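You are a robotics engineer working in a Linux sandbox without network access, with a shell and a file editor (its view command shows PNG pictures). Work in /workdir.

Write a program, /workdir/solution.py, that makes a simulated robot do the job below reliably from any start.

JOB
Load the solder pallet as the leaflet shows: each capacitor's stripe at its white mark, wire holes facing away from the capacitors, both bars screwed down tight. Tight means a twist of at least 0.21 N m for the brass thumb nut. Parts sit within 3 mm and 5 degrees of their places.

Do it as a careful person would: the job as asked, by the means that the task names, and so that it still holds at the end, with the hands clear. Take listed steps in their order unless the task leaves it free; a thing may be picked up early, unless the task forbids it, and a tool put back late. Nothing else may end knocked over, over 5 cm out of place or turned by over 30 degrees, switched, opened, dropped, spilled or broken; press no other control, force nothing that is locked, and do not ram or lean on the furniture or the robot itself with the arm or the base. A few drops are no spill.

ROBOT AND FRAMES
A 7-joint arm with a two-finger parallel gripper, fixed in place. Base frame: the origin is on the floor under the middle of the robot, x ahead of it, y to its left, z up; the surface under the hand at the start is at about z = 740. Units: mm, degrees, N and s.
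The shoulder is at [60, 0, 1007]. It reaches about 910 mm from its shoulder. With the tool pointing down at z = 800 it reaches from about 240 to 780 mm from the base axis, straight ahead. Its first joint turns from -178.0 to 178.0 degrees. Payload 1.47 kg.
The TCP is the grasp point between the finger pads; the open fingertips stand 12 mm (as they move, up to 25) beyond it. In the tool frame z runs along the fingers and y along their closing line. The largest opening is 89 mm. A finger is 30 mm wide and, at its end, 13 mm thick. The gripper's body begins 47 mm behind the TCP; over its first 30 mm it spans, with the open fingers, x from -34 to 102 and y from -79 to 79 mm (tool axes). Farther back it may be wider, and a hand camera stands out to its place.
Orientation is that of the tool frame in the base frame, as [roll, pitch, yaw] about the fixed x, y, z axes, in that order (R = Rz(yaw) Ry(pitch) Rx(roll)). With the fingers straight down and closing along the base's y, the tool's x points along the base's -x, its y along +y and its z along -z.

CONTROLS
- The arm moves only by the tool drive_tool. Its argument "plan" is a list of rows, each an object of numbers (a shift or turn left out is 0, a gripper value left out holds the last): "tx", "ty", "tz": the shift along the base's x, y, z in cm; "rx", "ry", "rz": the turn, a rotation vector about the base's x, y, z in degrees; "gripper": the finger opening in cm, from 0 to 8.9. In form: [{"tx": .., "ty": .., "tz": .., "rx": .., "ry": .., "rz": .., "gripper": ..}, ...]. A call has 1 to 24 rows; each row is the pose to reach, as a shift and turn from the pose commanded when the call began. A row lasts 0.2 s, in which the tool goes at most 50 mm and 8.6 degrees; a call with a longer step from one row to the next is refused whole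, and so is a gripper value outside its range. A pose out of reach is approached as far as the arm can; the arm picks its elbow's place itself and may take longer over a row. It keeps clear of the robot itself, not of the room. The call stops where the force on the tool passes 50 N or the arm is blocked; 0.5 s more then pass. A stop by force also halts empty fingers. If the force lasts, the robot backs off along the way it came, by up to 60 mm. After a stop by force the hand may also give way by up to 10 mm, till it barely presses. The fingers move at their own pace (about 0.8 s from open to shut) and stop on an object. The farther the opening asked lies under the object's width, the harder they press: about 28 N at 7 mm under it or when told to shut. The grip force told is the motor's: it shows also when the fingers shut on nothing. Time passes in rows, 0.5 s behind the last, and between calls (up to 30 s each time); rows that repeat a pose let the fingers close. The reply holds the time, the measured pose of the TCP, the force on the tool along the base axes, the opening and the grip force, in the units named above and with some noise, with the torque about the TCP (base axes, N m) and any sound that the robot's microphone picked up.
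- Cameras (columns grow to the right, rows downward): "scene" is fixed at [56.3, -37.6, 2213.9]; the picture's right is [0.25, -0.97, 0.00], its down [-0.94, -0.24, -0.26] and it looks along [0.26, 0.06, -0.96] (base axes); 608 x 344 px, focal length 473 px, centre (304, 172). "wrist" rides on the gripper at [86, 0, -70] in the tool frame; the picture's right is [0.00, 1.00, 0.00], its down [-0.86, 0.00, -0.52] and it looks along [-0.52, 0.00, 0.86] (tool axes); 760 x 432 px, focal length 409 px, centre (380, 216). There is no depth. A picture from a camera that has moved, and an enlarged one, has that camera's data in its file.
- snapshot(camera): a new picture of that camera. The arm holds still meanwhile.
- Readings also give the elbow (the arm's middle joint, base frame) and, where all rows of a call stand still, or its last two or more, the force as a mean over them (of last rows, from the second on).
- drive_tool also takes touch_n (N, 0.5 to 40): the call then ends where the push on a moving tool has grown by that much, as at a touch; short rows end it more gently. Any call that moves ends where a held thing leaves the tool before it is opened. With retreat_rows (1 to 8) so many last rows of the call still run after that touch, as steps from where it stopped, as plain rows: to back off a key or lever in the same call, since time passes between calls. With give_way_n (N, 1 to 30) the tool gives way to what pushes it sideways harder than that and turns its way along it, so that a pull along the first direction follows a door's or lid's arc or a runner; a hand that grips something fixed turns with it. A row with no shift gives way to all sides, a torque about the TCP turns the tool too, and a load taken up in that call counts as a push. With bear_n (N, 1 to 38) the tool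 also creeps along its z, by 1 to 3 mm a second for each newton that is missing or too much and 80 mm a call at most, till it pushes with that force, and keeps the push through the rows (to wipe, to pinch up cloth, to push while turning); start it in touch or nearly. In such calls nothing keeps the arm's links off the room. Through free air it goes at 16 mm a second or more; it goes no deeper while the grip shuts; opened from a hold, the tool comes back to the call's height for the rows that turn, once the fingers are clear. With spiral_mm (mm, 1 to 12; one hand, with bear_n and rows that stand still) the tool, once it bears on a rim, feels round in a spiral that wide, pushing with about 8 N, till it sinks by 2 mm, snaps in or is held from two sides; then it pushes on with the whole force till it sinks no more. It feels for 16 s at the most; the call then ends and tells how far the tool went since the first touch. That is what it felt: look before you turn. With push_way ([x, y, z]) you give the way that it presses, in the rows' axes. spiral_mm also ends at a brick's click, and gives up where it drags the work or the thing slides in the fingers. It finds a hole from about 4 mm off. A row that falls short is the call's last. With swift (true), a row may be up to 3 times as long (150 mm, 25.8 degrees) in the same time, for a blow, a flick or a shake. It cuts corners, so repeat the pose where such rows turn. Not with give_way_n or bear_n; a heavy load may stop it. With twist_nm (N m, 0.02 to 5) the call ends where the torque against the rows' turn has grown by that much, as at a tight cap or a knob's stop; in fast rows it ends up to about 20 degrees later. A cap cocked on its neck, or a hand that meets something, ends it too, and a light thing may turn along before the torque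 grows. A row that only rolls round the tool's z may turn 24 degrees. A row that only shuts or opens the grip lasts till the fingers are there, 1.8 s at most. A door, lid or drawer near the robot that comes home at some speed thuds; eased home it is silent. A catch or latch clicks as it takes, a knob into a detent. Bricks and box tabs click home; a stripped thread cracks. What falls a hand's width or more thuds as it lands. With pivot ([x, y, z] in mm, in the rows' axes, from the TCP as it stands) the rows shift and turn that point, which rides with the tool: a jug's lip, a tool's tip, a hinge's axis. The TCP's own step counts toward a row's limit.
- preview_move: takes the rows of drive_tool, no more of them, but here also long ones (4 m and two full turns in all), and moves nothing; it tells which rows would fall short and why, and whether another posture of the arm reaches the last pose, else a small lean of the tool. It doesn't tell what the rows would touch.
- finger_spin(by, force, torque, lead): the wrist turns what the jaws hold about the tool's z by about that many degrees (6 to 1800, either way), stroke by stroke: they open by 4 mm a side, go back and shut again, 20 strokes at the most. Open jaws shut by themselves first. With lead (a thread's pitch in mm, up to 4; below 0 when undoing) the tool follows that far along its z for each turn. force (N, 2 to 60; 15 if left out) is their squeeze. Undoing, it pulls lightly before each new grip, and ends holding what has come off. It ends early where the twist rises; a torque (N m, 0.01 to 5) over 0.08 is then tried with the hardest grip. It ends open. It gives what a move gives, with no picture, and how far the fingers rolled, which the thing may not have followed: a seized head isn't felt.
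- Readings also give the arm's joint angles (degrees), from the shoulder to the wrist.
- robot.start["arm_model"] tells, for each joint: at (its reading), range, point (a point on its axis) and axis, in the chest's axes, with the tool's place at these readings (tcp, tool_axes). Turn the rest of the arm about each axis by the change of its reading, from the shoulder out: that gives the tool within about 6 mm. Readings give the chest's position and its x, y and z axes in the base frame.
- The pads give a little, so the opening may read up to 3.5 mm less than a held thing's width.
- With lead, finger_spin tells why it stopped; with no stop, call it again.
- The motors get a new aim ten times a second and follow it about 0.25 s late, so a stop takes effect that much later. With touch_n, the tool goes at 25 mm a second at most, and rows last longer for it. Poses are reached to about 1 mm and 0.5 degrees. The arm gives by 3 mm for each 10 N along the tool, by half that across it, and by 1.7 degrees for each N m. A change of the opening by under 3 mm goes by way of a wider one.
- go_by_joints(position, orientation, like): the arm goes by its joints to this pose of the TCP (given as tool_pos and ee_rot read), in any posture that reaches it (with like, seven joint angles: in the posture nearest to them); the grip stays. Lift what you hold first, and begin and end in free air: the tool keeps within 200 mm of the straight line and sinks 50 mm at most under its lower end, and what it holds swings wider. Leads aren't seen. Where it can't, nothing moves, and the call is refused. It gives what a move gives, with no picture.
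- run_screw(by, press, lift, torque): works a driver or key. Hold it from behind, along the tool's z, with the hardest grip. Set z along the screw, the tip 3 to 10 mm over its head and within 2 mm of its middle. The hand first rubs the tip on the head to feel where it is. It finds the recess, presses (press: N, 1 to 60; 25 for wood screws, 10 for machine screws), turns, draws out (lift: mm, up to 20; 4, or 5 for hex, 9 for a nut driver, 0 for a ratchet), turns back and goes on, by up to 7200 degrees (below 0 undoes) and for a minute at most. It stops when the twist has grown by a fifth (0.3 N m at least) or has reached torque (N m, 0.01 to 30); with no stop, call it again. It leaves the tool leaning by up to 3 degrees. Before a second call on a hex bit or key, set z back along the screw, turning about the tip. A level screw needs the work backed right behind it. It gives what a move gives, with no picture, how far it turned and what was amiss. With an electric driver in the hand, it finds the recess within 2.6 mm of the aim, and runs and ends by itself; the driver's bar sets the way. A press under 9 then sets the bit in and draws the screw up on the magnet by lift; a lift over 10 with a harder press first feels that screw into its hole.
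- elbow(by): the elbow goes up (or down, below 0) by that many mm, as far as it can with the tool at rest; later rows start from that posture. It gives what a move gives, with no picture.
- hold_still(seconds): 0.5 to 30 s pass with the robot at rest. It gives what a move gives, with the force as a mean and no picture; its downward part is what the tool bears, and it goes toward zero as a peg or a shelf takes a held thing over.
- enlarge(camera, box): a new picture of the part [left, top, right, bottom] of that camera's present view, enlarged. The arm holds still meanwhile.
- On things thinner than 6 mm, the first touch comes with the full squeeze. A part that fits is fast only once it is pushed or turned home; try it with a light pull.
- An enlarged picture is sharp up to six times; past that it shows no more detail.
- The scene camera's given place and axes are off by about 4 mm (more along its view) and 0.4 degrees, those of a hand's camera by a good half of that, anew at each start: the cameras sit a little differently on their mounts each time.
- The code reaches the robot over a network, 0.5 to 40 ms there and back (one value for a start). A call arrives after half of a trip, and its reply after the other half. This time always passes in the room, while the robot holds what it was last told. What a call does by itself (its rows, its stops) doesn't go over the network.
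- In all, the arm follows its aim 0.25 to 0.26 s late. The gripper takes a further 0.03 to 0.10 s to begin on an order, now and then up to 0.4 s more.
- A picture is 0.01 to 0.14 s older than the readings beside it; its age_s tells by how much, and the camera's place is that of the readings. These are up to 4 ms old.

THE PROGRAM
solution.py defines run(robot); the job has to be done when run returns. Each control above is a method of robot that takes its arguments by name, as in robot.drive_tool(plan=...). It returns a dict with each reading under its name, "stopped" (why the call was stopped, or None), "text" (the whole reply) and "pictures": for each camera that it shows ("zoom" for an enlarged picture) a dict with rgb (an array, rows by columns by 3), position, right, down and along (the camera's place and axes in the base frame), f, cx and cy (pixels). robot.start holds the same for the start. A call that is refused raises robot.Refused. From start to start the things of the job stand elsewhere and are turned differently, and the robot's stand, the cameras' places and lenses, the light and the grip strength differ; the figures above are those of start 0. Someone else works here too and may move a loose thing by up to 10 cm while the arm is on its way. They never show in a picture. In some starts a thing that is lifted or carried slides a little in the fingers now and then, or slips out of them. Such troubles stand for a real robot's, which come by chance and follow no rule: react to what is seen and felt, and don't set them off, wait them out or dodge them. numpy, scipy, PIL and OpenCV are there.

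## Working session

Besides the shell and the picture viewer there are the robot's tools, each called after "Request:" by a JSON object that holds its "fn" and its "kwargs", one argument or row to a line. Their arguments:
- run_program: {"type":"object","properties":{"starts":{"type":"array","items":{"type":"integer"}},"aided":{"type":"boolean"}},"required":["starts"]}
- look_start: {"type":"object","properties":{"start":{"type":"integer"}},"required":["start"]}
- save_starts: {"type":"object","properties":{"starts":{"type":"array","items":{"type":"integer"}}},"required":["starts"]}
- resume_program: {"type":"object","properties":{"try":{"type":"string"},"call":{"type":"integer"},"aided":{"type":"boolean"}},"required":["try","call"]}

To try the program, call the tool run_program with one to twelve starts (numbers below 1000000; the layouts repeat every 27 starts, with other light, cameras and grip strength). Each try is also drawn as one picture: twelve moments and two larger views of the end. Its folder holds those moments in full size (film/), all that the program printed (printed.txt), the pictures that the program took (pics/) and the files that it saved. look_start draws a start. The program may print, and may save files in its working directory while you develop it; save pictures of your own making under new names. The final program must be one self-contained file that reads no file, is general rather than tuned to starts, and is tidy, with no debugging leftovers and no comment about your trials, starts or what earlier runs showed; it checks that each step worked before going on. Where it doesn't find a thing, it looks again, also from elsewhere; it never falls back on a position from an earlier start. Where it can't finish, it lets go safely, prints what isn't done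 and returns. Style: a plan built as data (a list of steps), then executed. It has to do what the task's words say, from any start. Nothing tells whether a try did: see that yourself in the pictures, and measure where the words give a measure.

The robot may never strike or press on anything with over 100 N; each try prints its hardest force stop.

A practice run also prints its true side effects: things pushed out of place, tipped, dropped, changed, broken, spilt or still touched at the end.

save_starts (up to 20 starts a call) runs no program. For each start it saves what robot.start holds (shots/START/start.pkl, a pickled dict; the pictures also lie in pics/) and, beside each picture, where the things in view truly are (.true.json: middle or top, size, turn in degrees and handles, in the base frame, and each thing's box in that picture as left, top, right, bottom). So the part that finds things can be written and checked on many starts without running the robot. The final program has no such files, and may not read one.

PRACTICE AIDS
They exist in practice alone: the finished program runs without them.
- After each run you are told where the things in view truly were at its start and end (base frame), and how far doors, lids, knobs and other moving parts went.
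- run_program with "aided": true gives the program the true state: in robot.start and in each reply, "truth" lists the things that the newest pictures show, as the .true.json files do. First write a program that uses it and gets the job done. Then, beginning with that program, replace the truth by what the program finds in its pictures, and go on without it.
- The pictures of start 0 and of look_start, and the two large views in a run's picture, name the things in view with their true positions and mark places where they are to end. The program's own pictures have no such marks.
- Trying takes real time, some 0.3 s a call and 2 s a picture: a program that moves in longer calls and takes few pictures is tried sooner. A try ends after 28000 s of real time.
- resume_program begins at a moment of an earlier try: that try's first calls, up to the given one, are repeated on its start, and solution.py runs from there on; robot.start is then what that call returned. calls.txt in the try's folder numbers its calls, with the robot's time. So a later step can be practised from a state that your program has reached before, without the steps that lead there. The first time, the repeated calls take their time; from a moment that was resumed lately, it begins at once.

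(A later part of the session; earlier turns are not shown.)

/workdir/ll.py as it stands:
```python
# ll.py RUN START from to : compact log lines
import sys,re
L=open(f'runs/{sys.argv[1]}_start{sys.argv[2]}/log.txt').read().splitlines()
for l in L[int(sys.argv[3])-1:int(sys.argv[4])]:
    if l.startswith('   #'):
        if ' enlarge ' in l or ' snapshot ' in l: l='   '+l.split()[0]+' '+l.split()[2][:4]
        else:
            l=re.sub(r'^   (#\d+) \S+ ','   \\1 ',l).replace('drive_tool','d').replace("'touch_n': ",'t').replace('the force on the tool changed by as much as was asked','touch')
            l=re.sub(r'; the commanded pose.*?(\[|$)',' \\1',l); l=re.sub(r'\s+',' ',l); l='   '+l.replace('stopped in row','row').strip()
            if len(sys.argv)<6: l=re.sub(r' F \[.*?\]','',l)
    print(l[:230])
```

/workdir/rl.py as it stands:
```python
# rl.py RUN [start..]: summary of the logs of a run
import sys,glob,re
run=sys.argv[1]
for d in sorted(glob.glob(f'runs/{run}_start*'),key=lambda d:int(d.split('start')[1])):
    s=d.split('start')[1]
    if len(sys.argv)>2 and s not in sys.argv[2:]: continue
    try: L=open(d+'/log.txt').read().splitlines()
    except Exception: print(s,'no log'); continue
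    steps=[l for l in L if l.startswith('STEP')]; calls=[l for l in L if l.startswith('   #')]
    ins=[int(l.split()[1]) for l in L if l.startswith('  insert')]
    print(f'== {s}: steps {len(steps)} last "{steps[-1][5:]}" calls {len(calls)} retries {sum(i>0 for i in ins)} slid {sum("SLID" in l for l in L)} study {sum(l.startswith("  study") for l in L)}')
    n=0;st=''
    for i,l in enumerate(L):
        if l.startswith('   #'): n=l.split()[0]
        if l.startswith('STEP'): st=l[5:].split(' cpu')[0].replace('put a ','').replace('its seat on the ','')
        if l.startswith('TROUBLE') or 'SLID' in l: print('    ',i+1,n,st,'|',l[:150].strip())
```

```bash
cd /workdir && python rl.py 021 | cut -c1-170
```

```text
== 61: steps 26 last "check the parts beside the bars cpu 81.02" calls 2920 retries 130 slid 6 study 3
     79 #43 board on the far left pocket | SLID
     152 #93 board on the near left pocket | SLID
     318 #208 black relay on the near left board | SLID
     377 #249 black relay on the near right board | SLID
     683 #453 terminal block on the near right board | TROUBLE the arm was stopped in row 4: the held thing left the tool; the commanded pose is now the measured one
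     717 #476 terminal block on the near right board | SLID
     974 #632 thumb nut on the right stud | TROUBLE the arm was stopped in row 12: the held thing left the tool; the commanded pose is now the measured one
     994 #644 thumb nut on the right stud | TROUBLE the fingers did not shut on the thumb nut
     1055 #691 thumb nut on the right stud | SLID
     1237 #822 check the parts beside the bars | TROUBLE the capacitor does not go into its place
     1336 #894 check the parts beside the bars | TROUBLE the capacitor does not go into its place
     1443 #974 check the parts beside the bars | TROUBLE the capacitor does not go into its place
     1560 #1064 check the parts beside the bars | TROUBLE the capacitor does not go into its place
     1669 #1146 check the parts beside the bars | TROUBLE the capacitor does not go into its place
     1770 #1220 check the parts beside the bars | TROUBLE the capacitor does not go into its place
     1880 #1303 check the parts beside the bars | TROUBLE the capacitor does not go into its place
     1983 #1378 check the parts beside the bars | TROUBLE the capacitor does not go into its place
     2179 #1522 check the parts beside the bars | TROUBLE the capacitor does not go into its place
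     2287 #1603 check the parts beside the bars | TROUBLE the capacitor does not go into its place
     2391 #1680 check the parts beside the bars | TROUBLE the capacitor does not go into its place
     2506 #1768 check the parts beside the bars | TROUBLE the capacitor does not go into its place
     2608 #1843 check the parts beside the bars | TROUBLE the capacitor does not go into its place
     2727 #1935 check the parts beside the bars | TROUBLE the capacitor does not go into its place
     2849 #2030 check the parts beside the bars | TROUBLE the capacitor does not go into its place
     3094 #2202 check the parts beside the bars | TROUBLE the capacitor does not go into its place
     3193 #2273 check the parts beside the bars | TROUBLE the capacitor does not go into its place
     3300 #2353 check the parts beside the bars | TROUBLE the capacitor does not go into its place
     3409 #2435 check the parts beside the bars | TROUBLE the capacitor does not go into its place
     3830 #2732 check the parts beside the bars | TROUBLE the capacitor does not go into its place
== 90: steps 27 last "take the hand away cpu 80.14" calls 680 retries 1 slid 2 study 2
     602 #387 terminal block on the far right board | SLID
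     660 #427 terminal block on the near left board | SLID
== 91: steps 27 last "take the hand away cpu 77.85" calls 669 retries 4 slid 4 study 0
     65 #31 board on the far left pocket | TROUBLE the fingers did not shut on the board
     227 #139 blue relay on the far left board | TROUBLE the spot for the blue relay is not free
     292 #183 blue relay on the far right board | SLID
     324 #203 black relay on the near left board | SLID
     571 #369 capacitor on the near right board | SLID
     951 #608 thumb nut on the right stud | SLID
== 104: steps 27 last "take the hand away cpu 69.78" calls 663 retries 1 slid 0 study 0
     179 #109 board on the near right pocket | TROUBLE the arm was stopped in row 9: the held thing left the tool; the commanded pose is now the measured one
== 106: steps 27 last "take the hand away cpu 84.17" calls 727 retries 1 slid 4 study 0
     228 #143 blue relay on the far left board | SLID
     251 #159 blue relay on the far left board | SLID
     288 #184 blue relay on the far right board | SLID
     436 #281 capacitor on the far right board | SLID
     497 #317 capacitor on the near right board | TROUBLE something is in the fingers' way at the capacitor
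     522 #334 capacitor on the near right board | TROUBLE something is in the fingers' way at the capacitor
     547 #351 capacitor on the near right board | TROUBLE something is in the fingers' way at the capacitor
== 107: steps 27 last "take the hand away cpu 69.53" calls 667 retries 5 slid 0 study 0
== 110: steps 27 last "take the hand away cpu 76.08" calls 715 retries 2 slid 0 study 0
== 111: steps 27 last "take the hand away cpu 78.17" calls 667 retries 0 slid 3 study 3
     254 #155 blue relay on the far right board | TROUBLE the arm was stopped in row 3: the held thing left the tool; the commanded pose is now the measured one
     350 #219 black relay on the near right board | SLID
     491 #310 capacitor on the near right board | TROUBLE the arm was stopped in row 7: the held thing left the tool; the commanded pose is now the measured one
     653 #425 terminal block on the far right board | SLID
     922 #591 thumb nut on the left stud | SLID
== 112: steps 27 last "take the hand away cpu 72.98" calls 699 retries 2 slid 2 study 1
     213 #134 board on the near right pocket | SLID
     409 #270 black relay on the near right board | SLID
     898 #576 bar on the right posts | TROUBLE the arm was stopped in row 9: the held thing left the tool; the commanded pose is now the measured one
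== 117: steps 27 last "take the hand away cpu 77.66" calls 688 retries 4 slid 0 study 1
== 118: steps 27 last "take the hand away cpu 77.18" calls 686 retries 2 slid 0 study 1
== 130: steps 14 last "put a capacitor on the near right board cpu 52.45" calls 2162 retries 3 slid 1 study 19
     78 #38 board on the far left pocket | TROUBLE the arm was stopped in row 8: the held thing left the tool; the commanded pose is now the measured one
     415 #274 black relay on the near right board | TROUBLE the arm was stopped in row 8: the held thing left the tool; the commanded pose is now the measured one
     450 #299 black relay on the near right board | SLID
     688 #469 capacitor on the near right board | TROUBLE the arm was stopped in row 24: the held thing left the tool; the commanded pose is now the measured one
     905 #592 capacitor on the near right board | TROUBLE the capacitor is not where it was seen
     1011 #652 capacitor on the near right board | TROUBLE the arm fell short
     1113 #712 capacitor on the near right board | TROUBLE the arm fell short
     1216 #772 capacitor on the near right board | TROUBLE the arm fell short
     1315 #830 capacitor on the near right board | TROUBLE the arm fell short
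     1417 #889 capacitor on the near right board | TROUBLE the arm fell short
     1514 #948 capacitor on the near right board | TROUBLE the arm fell short
     1610 #1007 capacitor on the near right board | TROUBLE the arm fell short
     1695 #1059 capacitor on the near right board | TROUBLE the arm fell short
     1782 #1111 capacitor on the near right board | TROUBLE the arm fell short
     1877 #1171 capacitor on the near right board | TROUBLE the arm fell short
     1962 #1223 capacitor on the near right board | TROUBLE the arm fell short
     2057 #1283 capacitor on the near right board | TROUBLE the arm fell short
     2170 #1353 capacitor on the near right board | TROUBLE the arm fell short
     2254 #1406 capacitor on the near right board | TROUBLE the arm fell short
     2340 #1459 capacitor on the near right board | TROUBLE the arm fell short
     2425 #1511 capacitor on the near right board | TROUBLE the arm fell short
     2511 #1564 capacitor on the near right board | TROUBLE the arm fell short
     2599 #1617 capacitor on the near right board | TROUBLE the arm fell short
     2694 #1677 capacitor on the near right board | TROUBLE the arm fell short
     2779 #1729 capacitor on the near right board | TROUBLE the arm fell short
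     2876 #1789 capacitor on the near right board | TROUBLE the arm fell short
     2960 #1842 capacitor on the near right board | TROUBLE the arm fell short
     3045 #1894 capacitor on the near right board | TROUBLE the arm fell short
     3131 #1947 capacitor on the near right board | TROUBLE the arm fell short
     3217 #2000 capacitor on the near right board | TROUBLE the arm fell short
     3303 #2053 capacitor on the near right board | TROUBLE the arm fell short
     3392 #2105 capacitor on the near right board | TROUBLE the arm fell short
     3478 #2158 capacitor on the near right board | TROUBLE the arm fell short
```

```bash
cd /workdir && python ll.py 021 61 1085 1245 F | cut -c1-210
```

```text
  insert 0 height -0.45 [-0.61  0.26] [-0.08  0.05  0.22]
   #714 d 2 (426.8 -110.9 832.7 | 30.5 lean 0.2) gap 35.50 F [0.7, 0.5, -0.2] q [-27 -3 11 145 1 38 -48]
   #715 d 6 (427.5 -109.9 893.9 | 30.5 lean 0.2) gap 35.50 F [-0.1, -0.5, 0.1] q [-27 -11 10 141 2 50 -49]
   #716 enla
  examine thumb nut 0.83 (426.1 -110.8 801.6 | 120.2 lean 0.0) free 0.00 (426.2 -110.7 801.7 | 120.2 lean 0.3) rival 0.35
  sits the right stud [-0.31  0.12 -0.  ] [ 0. -0. -0.]
STEP screw down the nut on the right stud cpu 79.89
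   #717 d 14 (427.2 -111.9 849.4 | -16.8 lean 0.1) gap 35.50 F [-0.1, -0.8, 0.8] q [-30 -6 13 144 2 41 -2]
   #718 d 3 (425.5 -110.2 849.1 | -16.8 lean 0.1) gap 35.50 F [1.0, -0.3, 0.6] q [-30 -6 14 145 2 41 -2]
   #719 d 3 (425.8 -111.6 848.1 | -16.8 lean 0.1) gap 35.50 F [-0.3, 0.3, 0.1] q [-30 -6 13 145 2 41 -2]
   #720 d 3 (425.7 -110.3 849.2 | -16.8 lean 0.1) gap 35.50 F [-0.1, 0.9, 0.4] q [-30 -6 13 145 2 41 -2]
   #721 d 4 {t6} (424.7 -110.2 833.2 | -16.8 lean 0.2) gap 35.50 F [-0.2, 0.6, -0.3] q [-30 -4 13 146 1 38 -1]
   #722 d 2 (424.7 -110.5 833.4 | -16.8 lean 0.1) gap 28.10 F [0.1, 0.2, -0.5] q [-30 -4 13 146 2 38 -1]
   #723 enla
  in hand 0.90 [ 0.09 -0.71  0.33] [-0. -0.  0.]
   #724 finger_spin 0 {'by': 1080, 'force': 15, 'torque': 0.3, 'lead': 1.0} (426.9 -110.3 830.6 | -167.0 lean 0.9) gap 42.40 F [-0.7, -0.4, 0.1] q [-19 -3 2 146 -1 37 152] clock: 1356.6; tool_pos: [426.9, -110.
   #725 finger_spin 0 {'by': 1080, 'force': 15, 'torque': 0.3, 'lead': 1.0} (426.5 -110.6 827.6 | -167.7 lean 0.9) gap 42.40 F [-0.7, -0.2, -0.6] q [-14 -2 -2 145 -1 38 152] clock: 1416.0; tool_pos: [426.5, -11
   #726 finger_spin 0 {'by': 1080, 'force': 15, 'torque': 0.3, 'lead': 1.0} (427.8 -110.4 828.3 | -167.5 lean 1.0) gap 41.30 F [0.0, 0.2, 0.2] q [-12 -2 -4 145 -1 38 152] clock: 1481.5; tool_pos: [427.8, -110.4
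   #727 finger_spin 0 {'by': 1080, 'force': 15, 'torque': 0.3, 'lead': 1.0} (426.2 -111.5 829.9 | -166.8 lean 1.2) gap 42.40 F [-0.4, -0.1, -0.6] q [-12 -2 -5 145 0 39 150] clock: 1547.2; tool_pos: [426.2, -111
   #728 d 7 (426.5 -111.2 889.8 | -166.8 lean 1.2) gap 42.40 F [-0.7, 0.0, 0.7] q [-12 -10 -4 141 -1 50 151]
   #729 snap
  carrier 0.83 [-0.15  0.49] -0.28
   #730 enla
  nut 0.92 [ 0.07 -0.21  0.65]
   #731 d 24 (425.9 -111.2 848.2 | -16.8 lean 0.1) gap 35.10 F [-0.4, 0.2, 0.4] q [ -2 -6 -15 145 -2 41 1]
   #732 d 4 (425.5 -110.3 842.6 | -16.9 lean 0.1) gap 35.10 F [-0.4, 0.1, 0.3] q [ -2 -5 -15 145 -2 40 1]
   #733 d 3 (426.5 -111.5 842.4 | -16.9 lean 0.1) gap 35.10 F [0.2, 0.2, 0.4] q [ -2 -5 -15 145 -2 40 1]
   #734 d 3 (426.8 -110.5 843.8 | -16.9 lean 0.1) gap 35.10 F [-1.3, -0.7, 0.1] q [ -2 -5 -15 145 -2 40 1]
   #735 d 4 {t6} (425.8 -110.0 829.7 | -16.9 lean 0.1) gap 35.10 F [0.1, 0.0, 0.3] q [ -2 -3 -15 146 -1 37 1]
   #736 d 2 (425.7 -110.2 829.8 | -16.9 lean 0.1) gap 28.10 F [0.2, -0.8, 0.0] q [ -2 -3 -15 146 -1 37 1]
   #737 enla
  in hand 0.91 [-1.04 -0.7   0.  ] [-0. -0.  0.]
   #738 finger_spin 0 {'by': 1080, 'force': 15, 'torque': 0.3, 'lead': 1.0} (424.8 -110.4 831.2 | -35.9 lean 0.1) gap 42.80 F [0.7, 0.1, 0.7] q [ -8 -4 -9 146 -1 37 20] clock: 1624.4; tool_pos: [424.8, -110.4, 
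   #739 finger_spin 0 {'by': 1080, 'force': 15, 'torque': 0.3, 'lead': 1.0} (424.0 -110.2 831.1 | -8.8 lean 0.2) gap 42.00 F [0.3, 0.3, -0.8] q [ -8 -4 -9 146 -1 37 -8] clock: 1686.3; tool_pos: [424.0, -110.2, 
   #740 finger_spin 0 {'by': 1080, 'force': 15, 'torque': 0.3, 'lead': 1.0} (422.6 -109.8 832.6 | -37.7 lean 0.3) gap 41.50 F [-0.1, -0.2, 0.3] q [-10 -4 -7 146 0 37 21] clock: 1757.7; tool_pos: [422.6, -109.8,
   #741 finger_spin 0 {'by': 1080, 'force': 15, 'torque': 0.3, 'lead': 1.0} (423.0 -110.2 834.3 | -19.3 lean 0.7) gap 42.30 F [0.1, 0.0, -0.7] q [ -9 -4 -8 146 0 38 2] the twist at the wrist rose to the torque 
   #742 d 7 (421.5 -110.5 894.7 | -19.3 lean 0.7) gap 42.30 F [0.2, -0.6, -0.2] q [ -9 -12 -8 142 -1 50 3]
   #743 snap
  carrier 0.67 [-2.38  0.64] -0.43
   #744 enla
  nut 0.90 [-0.52  0.06  1.92]
STEP check the parts beside the bars cpu 81.02
  move 1.37 22 (501.9 -49.8 790.9 | -90.9 lean 0.0) -> (501.9 -49.8 790.9 | -89.8 lean 0.0)
   #745 d 15 (504.1 -49.3 850.7 | -91.1 lean 0.1) gap 60.60 F [0.6, 0.6, 1.0] q [ -6 5 0 131 0 43 85]
   #746 enla
  examine capacitor 0.66 (498.8 -50.6 752.6 | -90.9 lean 0.0) free 0.02 (498.8 -51.2 753.2 | -90.9 lean 0.5) rival 0.22
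  stripe 0.88 (498.8 -50.6 752.6 | -91.9 lean 0.0)
  sits the far left board [-3.09 -0.86  0.  ] [ 0.    0.   -2.08]
   #747 snap
  carrier 0.62 [-1.16 -0.23] -0.61
  sits the far left board [-1.51 -0.44  0.  ] [ 0.    0.   -1.46]
  move 1.00 22 (501.9 -187.1 790.9 | -90.5 lean 0.0) -> (501.1 -187.8 790.9 | -89.7 lean 0.0)
   #748 d 9 (499.8 -186.8 850.1 | -90.5 lean 0.4) gap 60.60 F [0.5, -0.1, -0.2] q [-16 10 -7 125 2 44 66]
   #749 enla
  examine capacitor 0.71 (495.9 -187.1 752.6 | -90.5 lean 0.0) free -0.01 (495.9 -187.5 753.1 | -90.5 lean 0.4) rival 0.27
  stripe 0.88 (495.9 -187.1 752.6 | -91.8 lean 0.0)
  sits the far right board [-5.26  0.69 -0.  ] [ 0.    0.   -2.09]
   #750 snap
  carrier 0.60 [0.7 0.7] -1.17
  sits the far right board [-5.16  0.36 -0.  ] [ 0.    0.   -0.92]
  move 3.56 22 (500.1 -189.7 790.9 | -31.8 lean 0.0) -> (505.3 -190.0 790.9 | -30.9 lean 0.0)
   #751 d 15 (501.2 -190.0 812.1 | -31.9 lean 0.4) gap 30.60 F [0.4, 0.0, -0.1] q [-22 16 -2 125 0 40 9]
   #752 d 3 (499.9 -190.2 812.3 | -31.9 lean 0.3) gap 30.60 F [0.2, 0.3, -0.3] q [-22 15 -2 126 0 39 8]
   #753 d 6 {t6} (501.0 -189.1 790.7 | -31.9 lean 0.4) gap 30.60 F [-0.1, -0.5, -0.5] q [-22 18 -2 126 0 36 9]
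   #754 d 2 (500.2 -190.0 790.6 | -32.0 lean 0.1) gap 21.50 F [-2.8, -1.4, 1.4] q [-22 18 -2 126 1 36 8]
   #755 enla
  in hand 0.59 [-0.4  -0.81  0.3 ] [-0.  0.  0.]
   #756 d 3 (500.7 -190.0 799.2 | -32.0 lean 0.1) gap 21.50 F [0.6, 0.3, -0.8] q [-22 17 -1 126 1 37 8]
   #757 d 9 (504.9 -190.3 811.8 | -30.9 lean 0.4) gap 21.50 F [0.1, 0.0, 0.0] q [-22 16 -2 125 0 39 8]
   #758 enla
  hold 0.79 0.80 0.05 [ 0.09  0.03 -0.16] [-0.   -0.09  0.  ] was [ 0.5   0.86 -0.   -5.57  0.86 -0.5   0.   -0.79  0.   -0.   -1.   38.31]
   #759 snap
  carrier 0.60 [0.01 0.07] -0.24
   #760 d 2 (505.9 -191.2 809.3 | -31.4 lean 0.5) gap 21.50 F [-0.4, -0.7, 0.5] q [-22 17 -2 124 0 40 8]
   #761 d 3 {t6} (504.5 -191.4 798.7 | -31.4 lean 0.5) gap 21.50 F [0.5, -0.3, 0.3] q [-22 18 -2 125 1 38 8]
   #762 d 3 (505.2 -190.6 798.5 | -31.4 lean 0.5) gap 21.50 F [0.3, 0.0, 0.1] q [-22 18 -2 124 1 38 8]
   #763 d 3 (505.9 -191.5 799.6 | -31.4 lean 0.5) gap 21.50 F [-0.1, 0.1, 0.2] q [-22 18 -2 124 1 38 8]
   #764 d 3 (505.8 -191.3 798.3 | -31.4 lean 0.5) gap 21.50 F [-0.2, 0.6, -0.7] q [-22 18 -2 124 1 38 8]
   #765 d 3 (505.1 -190.7 799.2 | -31.4 lean 0.5) gap 21.50 F [0.3, -0.2, 0.2] q [-22 18 -2 124 1 38 8]
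   #766 d 3 (505.1 -190.7 799.2 | -31.4 lean 0.5) gap 21.50 F [0.3, -0.2, 0.0] q [-22 18 -2 124 1 38 8]
   #767 d 13 {t5} (505.2 -191.6 797.8 | -31.4 lean 0.5) gap 21.50 F [1.2, -0.2, 0.4] q [-22 18 -2 124 1 38 8] row 6: touch
  insert 0 height 6.94 [-0.36 -0.54] [ 0.1   0.35 -0.11]
   #768 d 4 (505.6 -190.6 809.2 | -31.4 lean 0.5) gap 21.50 F [0.4, 0.8, -0.3] q [-21 17 -2 124 0 40 8]
   #769 enla
  hold 0.79 0.79 0.08 [ 0.1   0.04 -0.22] [-0.   -0.17  0.  ] was [ 0.5   0.86 -0.   -5.57  0.86 -0.5   0.   -0.79  0.   -0.   -1.   38.31]
   #770 snap
  carrier 0.57 [-0.23 -0.02] -0.01
   #771 d 2 (504.4 -191.1 809.0 | -31.4 lean 0.1) gap 21.50 F [0.7, -0.7, -0.1] q [-22 16 -2 125 1 39 7]
   #772 d 3 {t6} (505.1 -191.2 799.0 | -31.4 lean 0.2) gap 21.50 F [-0.3, -0.1, -0.5] q [-22 18 -2 125 1 37 7]
   #773 d 13 {t5} (505.0 -191.1 797.7 | -31.4 lean 0.2) gap 21.50 F [0.4, 0.6, 0.3] q [-22 18 -2 125 1 37 7] row 6: touch
  insert 1 height 6.77 [ 0.18 -0.09] [-0.  -0.4 -0.1]
   #774 d 4 (504.6 -190.8 809.5 | -31.4 lean 0.2) gap 21.50 F [-0.5, 0.0, -1.2] q [-22 16 -2 125 1 39 7]
   #775 enla
  hold 0.79 0.80 0.07 [ 0.11  0.04 -0.2 ] [-0.   -0.14  0.  ] was [ 0.5   0.86 -0.   -5.57  0.86 -0.5   0.   -0.79  0.   -0.   -1.   38.31]
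   #776 snap
  carrier 0.59 [ 0.29 -0.09] -0.06
   #777 d 2 (506.1 -190.9 808.3 | -30.8 lean 0.5) gap 21.50 F [0.3, -0.2, -0.2] q [-21 17 -2 124 0 40 7]
   #778 d 3 {t6} (505.1 -191.5 798.8 | -30.8 lean 0.5) gap 21.50 F [-0.6, 0.1, -0.4] q [-22 18 -2 124 1 38 7]
   #779 d 3 (505.3 -191.6 799.2 | -30.9 lean 0.5) gap 21.50 F [-0.1, -0.2, -0.6] q [-22 18 -2 124 1 38 7]
   #780 d 3 (504.6 -190.8 799.2 | -30.9 lean 0.5) gap 21.50 F [-0.5, -0.2, -0.7] q [-22 18 -2 125 1 38 7]
   #781 d 3 (505.9 -191.0 798.9 | -30.9 lean 0.5) gap 21.50 F [0.2, -0.4, 0.0] q [-21 18 -2 124 1 38 7]
   #782 d 3 (505.2 -191.7 799.1 | -30.9 lean 0.5) gap 21.50 F [0.3, -0.1, -0.3] q [-22 18 -2 124 1 38 7]
   #783 d 3 (505.2 -191.7 799.0 | -30.9 lean 0.5) gap 21.50 F [0.6, -0.3, -0.5] q [-22 18 -2 124 1 38 7]
   #784 d 13 {t5} (505.8 -190.1 797.9 | -30.8 lean 0.5) gap 21.50 F [-0.4, -0.8, 0.8] q [-21 18 -2 124 1 38 7] row 6: touch
   #785 d 3 {'bear_n': 9, 'spiral_mm': 3} (506.1 -193.8 797.6 | -32.2 lean 0.0) gap 21.50 F [2.5, 0.6, 6.5] q [-21 18 -2 124 1 37 8] clock: 1883.9; tool_pos: [506.1, -193.8, 797.6]; ee_rot: [180.0, 0.0, -32.2];
  insert 2 height 6.69 [ 0.93 -2.61] [ 0.01 -0.18 -0.84]
   #786 d 4 (503.3 -194.0 805.0 | -31.2 lean 0.2) gap 21.50 F [-0.2, 0.0, -0.5] q [-21 17 -3 125 1 39 7]
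   #787 enla
  hold 0.78 0.79 0.14 [ 0.01  0.06 -0.19] [-0.   -0.31 -0.  ] was [ 0.5   0.86 -0.   -5.57  0.86 -0.5   0.   -0.79  0.   -0.   -1.   38.31]
   #788 snap
  carrier 0.56 [-0.26 -0.02] 0.13
   #789 d 2 (504.8 -190.9 809.5 | -31.2 lean 0.2) gap 21.50 F [-0.2, 0.6, 0.3] q [-21 16 -2 124 1 39 7]
   #790 d 3 {t6} (505.5 -191.6 798.4 | -31.2 lean 0.2) gap 21.50 F [-0.1, 0.2, -0.2] q [-21 18 -2 125 1 38 7]
   #791 d 3 (505.5 -190.1 798.5 | -31.2 lean 0.2) gap 21.50 F [0.6, 0.1, 0.2] q [-21 18 -2 125 1 38 7]
   #792 d 3 (505.4 -191.9 799.7 | -31.2 lean 0.2) gap 21.50 F [-0.4, -0.2, -0.9] q [-21 18 -2 125 1 38 7]
   #793 d 3 (504.7 -190.9 798.5 | -31.2 lean 0.2) gap 21.50 F [0.1, 0.7, -0.1] q [-21 18 -2 125 1 38 7]
   #794 d 3 (505.7 -190.3 799.6 | -31.2 lean 0.2) gap 21.50 F [0.4, 0.7, 0.1] q [-21 18 -2 125 1 38 7]
   #795 d 3 (504.8 -191.0 798.5 | -31.2 lean 0.2) gap 21.50 F [0.8, 0.1, -0.1] q [-21 18 -2 125 1 38 7]
   #796 d 12 {t5} (505.3 -191.8 797.7 | -31.2 lean 0.2) gap 21.50 F [0.6, 0.2, 0.2] q [-21 18 -2 125 1 38 7] row 5: touch
   #797 d 3 {'bear_n': 9, 'spiral_mm': 3} (505.6 -195.4 797.3 | -32.1 lean 0.3) gap 21.50 F [0.9, -0.9, 7.3] q [-20 18 -3 125 2 37 7] clock: 1911.8; tool_pos: [505.6, -195.4, 797.3]; ee_rot: [180.0, -0.3, -32.1
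  insert 3 height 6.36 [ 0.78 -4.34] [-0.14 -0.44 -0.86]
   #798 d 4 (502.9 -194.0 805.4 | -31.1 lean 0.5) gap 21.50 F [0.2, 0.2, -0.8] q [-20 17 -3 125 1 39 7]
   #799 enla
  hold 0.79 0.80 0.12 [ 0.06  0.06 -0.24] [-0.  -0.2 -0. ] was [ 0.5   0.86 -0.   -5.57  0.86 -0.5   0.   -0.79  0.   -0.   -1.   38.31]
   #800 snap
  carrier 0.58 [0.22 0.02] -0.26
   #801 d 2 (505.5 -191.1 808.1 | -31.7 lean 0.2) gap 21.50 F [0.6, 0.2, 0.0] q [-20 16 -3 125 1 38 8]
   #802 d 3 {t6} (504.6 -191.6 799.2 | -31.7 lean 0.2) gap 21.50 F [0.1, 0.8, -0.3] q [-20 17 -3 125 2 37 7]
   #803 d 3 (505.7 -190.6 799.3 | -31.7 lean 0.2) gap 21.50 F [0.6, -1.2, 0.4] q [-20 18 -3 125 2 37 7]
   #804 d 3 (504.6 -191.5 799.0 | -31.7 lean 0.2) gap 21.50 F [-0.2, -0.6, -0.8] q [-20 17 -3 125 2 37 7]
   #805 d 3 (505.5 -190.8 798.9 | -31.7 lean 0.2) gap 21.50 F [0.0, 0.5, -0.2] q [-20 18 -3 125 2 37 7]
   #806 d 3 (505.5 -192.3 798.9 | -31.7 lean 0.2) gap 21.50 F [-0.3, 0.3, 0.2] q [-20 18 -3 125 2 37 7]
   #807 d 3 (505.5 -190.8 799.9 | -31.7 lean 0.3) gap 21.50 F [-1.0, 0.4, -0.4] q [-20 17 -3 125 2 37 7]
   #808 d 13 {t5} (505.6 -190.7 797.5 | -31.7 lean 0.2) gap 21.50 F [-0.7, 0.5, 0.6] q [-20 18 -3 125 2 37 7] row 3: touch
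   #809 d 3 {'bear_n': 9, 'spiral_mm': 3} (505.8 -194.8 797.5 | -32.2 lean 0.7) gap 21.50 F [0.8, -0.8, 7.3] q [-20 18 -4 125 2 36 7] clock: 1939.4; tool_pos: [505.8, -194.8, 797.5]; ee_rot: [-179.9, -0.7, -32.
  insert 4 height 6.52 [ 1.21 -3.76] [-0.27 -0.83 -0.7 ]
   #810 d 4 (501.9 -195.0 804.8 | -31.3 lean 0.1) gap 21.50 F [-0.2, 0.0, -0.5] q [-20 17 -4 125 2 38 6]
   #811 enla
  hold 0.80 0.80 0.17 [ 0.12  0.07 -0.34] [-0.   -0.24 -0.  ] was [ 0.5   0.86 -0.   -5.57  0.86 -0.5   0.   -0.79  0.   -0.   -1.   38.31]
   #812 snap
  carrier 0.58 [-0.2  -0.24] 0.25
   #813 d 2 (505.5 -190.1 809.1 | -31.3 lean 0.1) gap 21.50 F [0.0, 0.3, 0.4] q [-20 16 -4 125 2 39 7]
   #814 d 3 {t6} (506.0 -192.1 799.0 | -31.4 lean 0.1) gap 21.50 F [0.2, -0.6, 1.3] q [-20 18 -4 125 2 38 7]
   #815 d 3 (505.1 -190.6 799.0 | -31.3 lean 0.1) gap 21.50 F [0.6, -0.1, -0.4] q [-20 18 -4 125 2 37 7]
   #816 d 3 (505.1 -190.7 798.9 | -31.3 lean 0.1) gap 21.50 F [-0.3, -0.2, 1.0] q [-20 18 -4 125 2 37 7]
   #817 d 3 (504.9 -192.4 798.9 | -31.3 lean 0.1) gap 21.50 F [0.6, 0.3, -0.4] q [-20 18 -4 125 2 37 7]
   #818 d 3 (504.9 -190.8 798.9 | -31.3 lean 0.1) gap 21.50 F [0.4, 0.6, -0.6] q [-20 18 -4 125 2 37 7]
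   #819 d 3 (504.9 -190.8 798.9 | -31.3 lean 0.1) gap 21.50 F [-0.4, 0.2, -0.3] q [-20 18 -4 125 2 37 7]
   #820 d 12 {t5} (505.6 -191.1 797.6 | -31.3 lean 0.1) gap 21.50 F [0.4, 0.9, 0.7] q [-20 18 -4 125 2 37 7] row 6: touch
   #821 d 3 {'bear_n': 9, 'spiral_mm': 3} (506.8 -194.8 797.3 | -32.6 lean 0.2) gap 21.50 F [2.1, 1.2, 7.2] q [-19 18 -4 124 2 37 7] clock: 1967.4; tool_pos: [506.8, -194.8, 797.3]; ee_rot: [-179.9, -0.2, -32.6
  insert 5 height 6.37 [ 1.98 -3.39] [-0.01 -0.4  -1.35]
   #822 d 4 (503.4 -194.8 805.1 | -31.5 lean 0.0) gap 21.50 F [1.0, -0.2, -0.4] q [-19 17 -4 125 2 38 6]
TROUBLE the capacitor does not go into its place
   #823 d 15 (400.0 -345.3 823.0 | -90.2 lean 0.2) gap 21.50 F [-1.1, 0.1, -0.4] q [-27 16 -19 124 8 42 39]
   #824 enla
  hold 0.82 0.84 0.18 [ 0.01  0.08 -0.26] [-0.  -0.2 -0. ] was [ 0.5   0.86 -0.   -5.57  0.86 -0.5   0.   -0.79  0.   -0.   -1.   38.31]
   #825 d 2 (399.5 -346.3 822.9 | -90.2 lean 0.2) gap 21.50 F [0.1, -0.8, -0.1] q [-27 16 -19 124 8 42 39]
   #826 d 9 {t4} (398.6 -345.1 789.5 | -90.2 lean 0.2) gap 21.50 F [-0.8, -1.1, -1.1] q [-28 20 -18 125 10 37 37]
   #827 d 14 {t4} (398.4 -346.0 777.9 | -90.2 lean 0.2) gap 21.50 F [0.6, -0.3, 0.6] q [-28 21 -17 125 11 35 37] row 11: touch
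   #828 d 2 (398.8 -346.2 777.9 | -90.2 lean 0.6) gap 29.80 F [0.8, 0.4, 0.6] q [-28 22 -17 124 11 36 37]
   #829 d 6 (399.3 -346.6 837.8 | -90.2 lean 0.6) gap 29.80 F [0.3, 0.0, -0.1] q [-27 14 -20 123 7 44 40]
```

```bash
cd /workdir && python ll.py 021 130 660 1015 | cut -c1-150 | grep -v "snap$" | awk '!/ d [0-9]+ \(/ || NR<45 || NR>300' | head -230
```

```text
  examine capacitor 0.76 (487.9 -0.1 752.6 | -90.0 lean 0.0) free 0.00 (487.4 0.6 753.4 | -90.0 lean 0.8) rival 0.23
  stripe 1.20 (487.9 -0.1 752.6 | -90.3 lean 0.0)
  sits the near left board [-0.39 -0.1   0.  ] [-0.    0.   -0.25]
STEP put a capacitor on the near right board cpu 52.45
  move 26.11 22 (575.3 127.3 782.9 | -90.0 lean 30.0) -> (465.4 -344.2 767.1 | 30.0 lean 60.0)
   #451 preview_move 7 (486.8 0.4 852.5 | 119.9 lean 0.1) gap 29.50 F None q [0] every row is in reach
   #452 preview_move 4 (486.8 0.4 852.5 | 119.9 lean 0.1) gap 29.50 F None q [0] every row is in reach
   #453 d 2 (486.2 0.7 884.0 | 119.9 lean 0.1) gap 29.50 q [ -28 -2 27 134 1 48 -121]
   #454 d 24 (554.8 74.1 886.9 | -37.4 lean 23.1) gap 59.60 q [-19 12 20 119 24 52 25]
   #455 d 13 (575.3 95.7 834.3 | -90.3 lean 29.9) gap 59.60 q [-17 22 19 116 32 47 68]
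   #456 enla
  examine capacitor 0.23 (574.4 130.2 770.0 | 0.0 lean 0.0) free -0.02 (574.4 130.4 769.7 | 0.0 lean 0.3) rival 0.16
   #457 d 2 (575.9 96.6 852.8 | -90.3 lean 29.8) gap 59.60 q [-17 20 18 116 32 49 69]
   #458 d 15 (566.8 133.9 848.0 | -134.5 lean 0.4) gap 88.50 q [ 10 18 5 114 -2 47 150]
   #459 enla
   #460 d 18 (584.1 135.5 846.5 | -44.4 lean 0.2) gap 88.50 q [ -2 22 18 110 -9 49 65]
   #461 enla
  study capacitor 0.25 (565.7 148.7 751.0 | 44.6 lean 90.0) free 0.67 (570.6 148.4 750.2 | 35.4 lean 71.7)
  sits the near right board [ 81.16 286.76  -2.45] [ 77.65 -38.36 107.49]
  move 13.01 22 (583.0 132.3 784.5 | -52.5 lean 11.7) -> (476.9 -282.7 770.1 | 60.0 lean 60.0)
   #462 preview_move 2 (584.1 135.5 846.5 | -44.4 lean 0.2) gap 88.50 F None q [0] every row is in reach
   #463 preview_move 5 (584.1 135.5 846.5 | -44.4 lean 0.2) gap 88.50 F None q [0] every row is in reach
   #464 d 9 (582.8 131.3 801.7 | -52.4 lean 11.6) gap 29.50 q [ -7 30 19 106 1 50 62]
   #465 d 3 (583.4 132.2 801.5 | -52.4 lean 11.6) gap 29.50 q [ -7 30 19 106 1 50 62]
   #466 d 5 {t6} (584.4 132.9 784.5 | -52.4 lean 11.6) gap 29.50 q [ -6 32 19 106 0 48 63]
   #467 d 2 (584.3 132.7 784.5 | -52.4 lean 11.5) gap 21.70 q [ -6 32 19 106 0 48 63]
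   #468 d 3 (584.1 132.8 792.5 | -52.4 lean 11.5) gap 21.70 q [ -6 32 19 106 1 49 62]
   #469 d 24 (477.1 -281.9 815.1 | 60.6 lean 60.1) gap 13.70 q [ -74 41 22 102 41 74 -138] row 24: the held thing left the tool ['heard: thud']
TROUBLE the arm was stopped in row 24: the held thing left the tool; the commanded pose is now the measured one
  seek capacitor 4 [ 498.49 -194.48  815.1 ]
   #470 d 2 (476.7 -281.7 822.2 | 60.6 lean 60.1) gap 13.70 q [ -74 40 22 102 41 75 -137] ['heard: thud']
   #471 d 24 (494.6 -164.9 958.5 | -77.4 lean 27.9) gap 89.00 q [-48 -8 36 131 -28 48 84]
   #472 d 4 (495.4 -158.6 965.1 | -83.9 lean 30.9) gap 89.00 q [-48 -8 38 130 -32 52 94]
   #474 elbow 0 {'by': 300} (495.4 -158.6 965.1 | -83.9 lean 30.9) gap 89.00 q [-48 -8 38 130 -32 52 94]
   #475 d 23 (468.2 -216.6 966.0 | 36.3 lean 31.6) gap 89.00 q [-32 -6 -8 130 37 54 -98]
  follow True 0.84 [-0.02  0.  ] 0.04
  seek capacitor 4 [ 596.94 -310.   1007.  ]
   #477 d 24 (596.6 -272.2 964.9 | -90.3 lean 30.9) gap 89.00 q [-16 19 -1 99 -35 57 91]
   #479 d 23 (565.2 -327.9 966.6 | 29.9 lean 31.2) gap 89.00 q [-60 20 21 100 28 54 -86]
  follow True 0.86 [ 0.27 -0.36] 0.00
  seek capacitor 4 [ 331.89 -126.79 1007.  ]
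   #481 d 22 (328.1 -92.7 966.7 | -84.9 lean 31.0) gap 89.00 q [-40 -55 39 159 2 59 72]
   #483 elbow 0 {'by': 300} (328.3 -92.5 966.5 | -84.9 lean 30.9) gap 89.00 q [ -9 -44 12 158 -26 64 95]
   #484 d 23 (302.4 -145.5 964.5 | 35.3 lean 31.4) gap 89.00 q [ 14 -81 -57 157 -36 70 -43]
  follow True 0.82 [-0.47 -0.1 ] -0.01
  blob capacitor [ 281. -139.] 0.10 (280.7 -152.3 740.0 | -0.0 lean 0.0)
  blob capacitor [ 280. -135.] 0.10 (281.8 -148.2 740.0 | 0.0 lean 0.0)
  blob capacitor [ 281. -139.] 0.10 (280.7 -152.3 740.0 | -0.0 lean 0.0)
  blob capacitor [ 280. -135.] 0.10 (281.8 -148.2 740.0 | 0.0 lean 0.0)
  seek capacitor 4 [ 680.    0. 1007.]
   #486 elbow 0 {'by': 300} (302.5 -145.6 964.3 | 35.3 lean 31.4) gap 89.00 q [-40 -44 -12 158 26 64 -96]
   #491 go_by_joints 0 {'position': [479.3884654010429, 22.656457987922032, 1020.0], 'like': [3.0922614863346256, -11.146137423634144, -0.0, 120.05111
  follow True 0.84 [0.09 0.19] 0.02
  follow False 0.97 [-0.05  0.11] -0.03
  seek capacitor 4 [ 331.89  126.79 1007.  ]
   #496 elbow 0 {'by': 300} (300.9 145.7 969.1 | -34.9 lean 30.9) gap 89.00 q [ 40 -44 12 158 -24 65 94]
  follow True 0.82 [-0.62  0.04] -0.01
  follow False 0.82 [-1.62 -0.07] -0.04
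  blob capacitor [552. 300.] 0.14 (559.3 299.9 763.0 | -90.5 lean 90.0)
  blob capacitor [279.  39.] 0.09 (278.2 23.9 740.0 | -0.0 lean 0.0)
  blob capacitor [552. 300.] 0.14 (559.3 299.9 763.0 | -90.5 lean 90.0)
  blob capacitor [279.  39.] 0.09 (278.2 23.9 740.0 | -0.0 lean 0.0)
   #499 elbow 0 {'by': 300} (329.0 91.0 965.4 | 85.1 lean 31.3) gap 89.00 q [ 10 -44 -12 158 25 64 -96]
   #501 enla
  examine capacitor 0.00 (567.2 309.2 762.9 | -90.0 lean 90.0) free 0.00 (567.2 309.1 762.8 | -90.1 lean 89.8) rival 0.00
  seek capacitor 4 [ 370.   -536.94 1007.  ]
   #505 elbow 0 {'by': 300} (386.1 -507.0 964.1 | -120.3 lean 31.4) gap 88.90 q [-28 20 -23 100 -28 54 86]
  blob capacitor [ 307. -427.] 0.15 (286.6 -409.7 751.0 | 32.4 lean 90.0)
  blob capacitor [ 308. -430.] 0.14 (286.5 -410.0 751.0 | 29.8 lean 90.0)
  blob capacitor [ 307. -427.] 0.15 (286.6 -409.7 751.0 | 32.4 lean 90.0)
   #509 enla
  examine capacitor 0.00 (285.8 -409.6 751.0 | 33.9 lean 90.0) free 0.00 (285.6 -409.7 751.2 | 34.1 lean 90.5) rival 0.00
  seek capacitor 4 [ 137.65 -289.78 1007.  ]
  blob capacitor [ 146. -252.] 0.08 (143.2 -271.2 740.0 | 0.0 lean 0.0)
  blob capacitor [ 143. -253.] 0.10 (142.5 -267.4 740.0 | -0.0 lean 0.0)
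  blob capacitor [ 146. -252.] 0.08 (143.2 -271.2 740.0 | 0.0 lean 0.0)
  blob capacitor [ 143. -253.] 0.10 (142.5 -267.4 740.0 | -0.0 lean 0.0)
  seek capacitor 4 [ 596.94  310.   1007.  ]
   #514 elbow 0 {'by': 300} (100.2 -280.7 964.7 | -15.3 lean 31.1) gap 88.90 q [-52 -62 -47 159 -13 60 -63]
   #518 elbow 0 {'by': 300} (566.1 329.1 966.3 | -30.0 lean 31.0) gap 88.90 q [ 12 23 36 97 -49 65 98]
  follow True 0.87 [-0.01  1.01] 0.04
  follow False 0.86 [1.08 0.1 ] 0.04
  blob capacitor [583. 340.] 0.25 (553.9 335.7 763.0 | 89.8 lean 90.0)
  blob capacitor [556. 370.] 0.17 (541.3 359.4 752.0 | 0.0 lean 0.0)
  blob capacitor [556. 367.] 0.16 (543.6 359.5 752.0 | -0.0 lean 0.0)
  blob capacitor [582. 339.] 0.25 (554.0 339.7 763.0 | 89.9 lean 90.0)
  blob capacitor [583. 340.] 0.25 (553.9 335.7 763.0 | 89.8 lean 90.0)
  blob capacitor [556. 370.] 0.17 (541.3 359.4 752.0 | 0.0 lean 0.0)
  blob capacitor [556. 367.] 0.14 (566.6 357.7 752.0 | -0.0 lean 0.0)
  blob capacitor [582. 339.] 0.25 (554.0 339.7 763.0 | 89.9 lean 90.0)
   #523 go_by_joints 0 {'position': [434.2137312000049, 190.69368993590422, 1020.0], 'like': [27.00270695514061, -11.14613742363413, -0.0, 120.0511152
   #525 enla
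  examine capacitor 0.07 (533.9 363.6 752.0 | -0.0 lean 0.0) free -0.00 (533.4 363.8 752.1 | 0.0 lean 1.2) rival 0.00
   #527 enla
   #530 enla
  study capacitor 0.16 (552.8 338.6 762.9 | -179.3 lean 90.0) free 0.22 (555.6 341.4 759.1 | 179.9 lean 82.4)
  seek capacitor 4 [ 137.65  289.78 1007.  ]
  seek capacitor 4 [ 370.    536.94 1007.  ]
   #536 elbow 0 {'by': 300} (162.8 263.2 967.5 | 134.9 lean 31.2) gap 88.80 q [ 49 -43 -3 157 32 68 -101]
   #540 elbow 0 {'by': 300} (333.2 536.4 964.0 | -0.4 lean 31.1) gap 88.80 q [ 54 20 22 98 -43 61 95]
  follow False 0.89 [-1.82  0.21] 0.06
  gone terminal block (445.6 279.9 752.0 | 87.6 lean 0.0)
  blob terminal block [448. 287.] 0.87 (448.4 280.5 752.0 | 88.0 lean 0.0)
  blob capacitor [530. 371.] 0.09 (511.6 373.2 752.0 | 0.0 lean 0.0)
  blob capacitor [530. 371.] 0.09 (511.6 373.2 752.0 | 0.0 lean 0.0)
  seek capacitor 4 [526.95 -29.9  740.  ]
   #543 elbow 0 {'by': 300} (387.8 505.8 967.4 | 120.2 lean 31.2) gap 88.80 q [ 38 19 11 99 32 56 -88]
  follow True 0.83 [-0.18  0.  ] -0.02
  gone terminal block (730.1 190.1 740.0 | 95.5 lean 0.0)
  blob terminal block [724. 176.] 0.82 (733.3 189.6 740.0 | 95.5 lean 0.0)
  seek capacitor 4 [ 680.    0. 1007.]
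   #549 elbow 0 {'by': 300} (506.9 -60.1 965.5 | 56.0 lean 31.3) gap 88.80 q [ 31 -13 -49 133 26 50 -90]
  follow True 0.84 [0.15 0.17] 0.00
  follow False 0.95 [-0.56  0.18] -0.05
  seek capacitor 4 [ 331.89 -126.79 1007.  ]
  follow True 0.83 [-0.62 -0.1 ] -0.03
  blob capacitor [ 280. -138.] 0.14 (279.2 -150.7 740.0 | 0.0 lean 0.0)
  blob capacitor [ 280. -137.] 0.14 (280.7 -149.7 740.0 | 0.0 lean 0.0)
  blob capacitor [ 280. -138.] 0.14 (279.2 -150.7 740.0 | 0.0 lean 0.0)
  blob capacitor [ 280. -137.] 0.14 (280.7 -149.7 740.0 | 0.0 lean 0.0)
  seek capacitor 4 [ 331.89  126.79 1007.  ]
   #559 elbow 0 {'by': 300} (302.6 -147.7 966.6 | 34.8 lean 31.3) gap 88.80 q [ -48 -42 -6 157 30 67 -100]
   #562 elbow 0 {'by': 300} (301.9 148.0 964.4 | -34.9 lean 31.2) gap 88.80 q [ 40 -44 13 158 -25 64 95]
  follow True 0.82 [-0.77  0.08] -0.03
  follow False 0.84 [ 0.08 -0.24] -0.05
  blob capacitor [552. 299.] 0.13 (547.5 312.3 763.0 | -7.5 lean 90.0)
  blob capacitor [280.  40.] 0.09 (279.9 26.2 740.0 | 0.0 lean 0.0)
  blob capacitor [281.  44.] 0.09 (279.8 26.2 740.0 | -0.0 lean 0.0)
  blob capacitor [552. 299.] 0.13 (547.5 312.3 763.0 | -7.5 lean 90.0)
  blob capacitor [280.  40.] 0.09 (279.9 26.2 740.0 | 0.0 lean 0.0)
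  blob capacitor [281.  44.] 0.09 (279.8 26.2 740.0 | -0.0 lean 0.0)
  seek capacitor 4 [ 596.94 -310.   1007.  ]
   #565 elbow 0 {'by': 300} (328.6 89.8 966.7 | 85.3 lean 30.9) gap 88.80 q [ -1 -42 -3 157 31 68 -101]
  follow True 0.86 [ 0.21 -0.33] 0.01
  seek capacitor 4 [ 596.94  310.   1007.  ]
   #571 elbow 0 {'by': 300} (563.2 -328.9 965.4 | 29.8 lean 31.3) gap 88.80 q [-59 19 19 100 29 55 -87]
   #576 go_by_joints 0 {'position': [411.75475008522335, 229.49639603375545, 1020.0], 'like': [33.12175432629443, -11.146137423634144, -0.0, 120.05111
  follow True 0.87 [0.02 1.2 ] 0.03
  follow False 0.82 [0.4  0.06] -0.04
  gone terminal block (691.3 317.1 752.0 | 61.6 lean 0.0)
  blob terminal block [694. 315.] 0.87 (694.6 317.2 752.0 | 62.1 lean 0.0)
  blob capacitor [580. 341.] 0.15 (585.3 336.9 752.0 | -0.0 lean 0.0)
  blob capacitor [580. 323.] 0.20 (553.8 320.1 763.0 | 90.9 lean 90.0)
  blob capacitor [579. 339.] 0.15 (586.9 336.5 752.0 | -0.0 lean 0.0)
  blob capacitor [560. 368.] 0.13 (565.6 342.8 762.9 | -177.5 lean 90.0)
  blob capacitor [555. 368.] 0.18 (539.6 359.8 752.0 | 0.0 lean 0.0)
  blob capacitor [580. 341.] 0.15 (585.3 336.9 752.0 | -0.0 lean 0.0)
  blob capacitor [580. 323.] 0.19 (587.6 313.1 752.0 | -0.0 lean 0.0)
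  blob capacitor [560. 368.] 0.12 (575.7 359.7 752.0 | 0.0 lean 0.0)
  blob capacitor [555. 368.] 0.18 (539.6 359.8 752.0 | 0.0 lean 0.0)
   #580 enla
  examine capacitor 0.12 (588.2 323.1 752.0 | -0.0 lean 0.0) free 0.00 (588.5 325.1 751.9 | -0.1 lean 3.9) rival 0.05
   #582 enla
   #585 enla
  study capacitor 0.14 (567.3 328.2 762.9 | -4.1 lean 90.0) free 0.25 (566.6 326.1 751.5 | -0.8 lean 83.0)
   #587 enla
  examine capacitor 0.20 (567.5 325.8 751.5 | 0.5 lean 83.0) free 0.00 (567.8 325.9 751.9 | 0.2 lean 84.8) rival 0.00
   #589 enla
   #592 enla
  study capacitor 0.15 (566.8 325.8 751.5 | 0.9 lean 83.0) free 0.18 (570.3 327.2 752.2 | -0.6 lean 98.1)
TROUBLE the capacitor is not where it was seen
   #593 elbow 0 {'by': 300} (566.8 298.4 846.0 | -88.3 lean 0.1) gap 88.70 q [ 52 32 -26 97 17 55 108]
  follow True 0.87 [-0.14  0.96] 0.03
  follow False 0.87 [ 0.48 -0.02] -0.02
  blob capacitor [581. 339.] 0.14 (587.4 335.2 752.0 | 0.0 lean 0.0)
  blob capacitor [580. 340.] 0.15 (548.3 332.8 762.9 | 90.3 lean 90.0)
  blob capacitor [560. 368.] 0.13 (548.5 354.9 763.0 | 89.4 lean 90.0)
  blob capacitor [560. 368.] 0.16 (540.2 360.0 752.0 | 0.0 lean 0.0)
  seek capacitor 4 [526.95 -29.9  740.  ]
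  follow True 0.83 [-0.1  -0.07] -0.02
  seek capacitor 4 [ 680.    0. 1007.]
   #605 go_by_joints 0 {'position': [476.1116711798517, -57.01821733368231, 1020.0], 'like': [-7.802433984753403, -11.146137423634173, -0.0, 120.05111
  follow True 0.84 [0.1  0.21] -0.01
  follow False 0.95 [-0.78  0.11] -0.04
  seek capacitor 4 [ 331.89 -126.79 1007.  ]
   #610 elbow 0 {'by': 300} (661.4 -32.0 966.0 | 59.8 lean 31.4) gap 88.70 q [-43 22 35 100 22 52 -82]
   #614 elbow 0 {'by': 300} (326.8 -90.0 966.4 | -84.8 lean 30.9) gap 88.70 q [-12 -45 14 158 -23 64 94]
  follow True 0.84 [-0.45 -0.25] -0.02
  blob capacitor [ 280. -138.] 0.13 (280.8 -150.4 740.0 | 0.0 lean 0.0)
  blob capacitor [ 280. -138.] 0.13 (280.3 -150.5 740.0 | 0.0 lean 0.0)
  blob capacitor [ 280. -138.] 0.13 (280.8 -150.4 740.0 | 0.0 lean 0.0)
  blob capacitor [ 280. -138.] 0.13 (280.3 -150.5 740.0 | 0.0 lean 0.0)
  seek capacitor 4 [ 331.89  126.79 1007.  ]
   #617 elbow 0 {'by': 300} (302.3 -148.1 964.5 | 34.8 lean 31.2) gap 88.70 q [-43 -43 -10 158 27 64 -97]
   #620 elbow 0 {'by': 300} (302.2 145.4 966.2 | -34.7 lean 31.1) gap 88.70 q [ 40 -44 13 158 -25 64 94]
  follow True 0.81 [-0.79  0.01] -0.00
  follow False 0.85 [-0.04 -0.35] 0.01
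  blob capacitor [550. 298.] 0.14 (544.7 311.7 762.9 | -3.9 lean 90.0)
  blob capacitor [281.  41.] 0.09 (279.8 25.5 740.0 | 0.0 lean 0.0)
  blob capacitor [282.  42.] 0.08 (283.6 29.9 740.0 | -0.0 lean 0.0)
  blob capacitor [550. 298.] 0.14 (544.7 311.7 762.9 | -3.9 lean 90.0)
  blob capacitor [281.  41.] 0.09 (279.8 25.5 740.0 | 0.0 lean 0.0)
  blob capacitor [282.  42.] 0.08 (283.6 29.9 740.0 | -0.0 lean 0.0)
  seek capacitor 4 [ 596.94 -310.   1007.  ]
   #623 elbow 0 {'by': 300} (328.9 92.3 967.3 | 84.6 lean 31.1) gap 88.70 q [ 0 -42 -3 157 32 67 -100]
  follow True 0.87 [ 0.24 -0.45] -0.00
  seek capacitor 4 [ 596.94  310.   1007.  ]
   #629 elbow 0 {'by': 300} (565.7 -330.3 966.0 | 29.8 lean 30.9) gap 88.70 q [-58 20 19 99 28 55 -86]
   #634 go_by_joints 0 {'position': [411.837927112511, 229.36885805438288, 1020.0], 'like': [33.10098268354584, -11.146137423634144, -0.0, 120.0511152
  follow True 0.87 [-0.19  1.3 ] 0.01
  follow False 0.81 [0.77 0.09] -0.05
  blob capacitor [580. 336.] 0.16 (587.6 336.2 752.0 | -0.0 lean 0.0)
  blob capacitor [555. 370.] 0.17 (542.5 360.1 752.0 | -0.0 lean 0.0)
  blob capacitor [579. 340.] 0.17 (587.6 336.4 752.0 | -0.0 lean 0.0)
  blob capacitor [580. 336.] 0.16 (587.6 336.2 752.0 | -0.0 lean 0.0)
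  blob capacitor [555. 370.] 0.17 (542.5 360.1 752.0 | -0.0 lean 0.0)
   #638 enla
  examine capacitor 0.06 (534.1 364.5 752.0 | -0.0 lean 0.0) free -0.00 (534.0 364.1 752.6 | -0.0 lean 0.6) rival 0.02
   #640 enla
   #643 enla
  study capacitor 0.08 (534.2 363.9 752.0 | 0.0 lean 0.0) free 0.10 (534.1 361.4 743.7 | 0.2 lean 5.0)
  seek capacitor 4 [ 137.65 -289.78 1007.  ]
  blob capacitor [ 144. -253.] 0.12 (143.3 -265.9 740.0 | -0.0 lean 0.0)
  blob capacitor [ 143. -254.] 0.13 (142.9 -266.0 740.0 | 0.0 lean 0.0)
  blob capacitor [ 144. -253.] 0.12 (143.3 -265.9 740.0 | -0.0 lean 0.0)
  blob capacitor [ 143. -254.] 0.13 (142.9 -266.0 740.0 | 0.0 lean 0.0)
  seek capacitor 4 [ 137.65  289.78 1007.  ]
  UNREACHED 30 (102.0 -280.8 967.3 | -15.0 lean 30.9) (101.9 280.3 965.7 | 15.0 lean 31.1)
   #650 elbow 0 {'by': 300} (102.0 -280.9 967.1 | -15.0 lean 30.8) gap 88.80 q [-52 -61 -46 159 -12 60 -63]
   #651 d 24 (107.5 -124.3 966.7 | -8.2 lean 0.2) gap 88.80 q [-36 -84 -18 164 -18 99 -33]
   #652 d 10 (107.7 -124.4 966.8 | -8.2 lean 0.4) gap 88.80 q [-36 -84 -18 164 -18 99 -33]
TROUBLE the arm fell short
   #653 d 2 (107.5 -124.0 1020.9 | -8.1 lean 0.3) gap 88.80 q [-34 -79 -15 154 -15 104 -32]
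   #654 d 8 (214.6 -391.8 1019.5 | -8.2 lean 0.2) gap 88.80 q [-14 -17 -48 120 -13 73 -49]
   #655 go_by_joints 0 {'position': [210.36977123654626, -392.1593195351437, 1020.0], 'like': [-69.02115252096733, -11.146137423634613, -0.0, 120.0511
   #656 d 14 (190.1 -252.8 965.5 | -128.7 lean 30.9) gap 88.80 q [-78 -51 34 159 -5 59 78]
```

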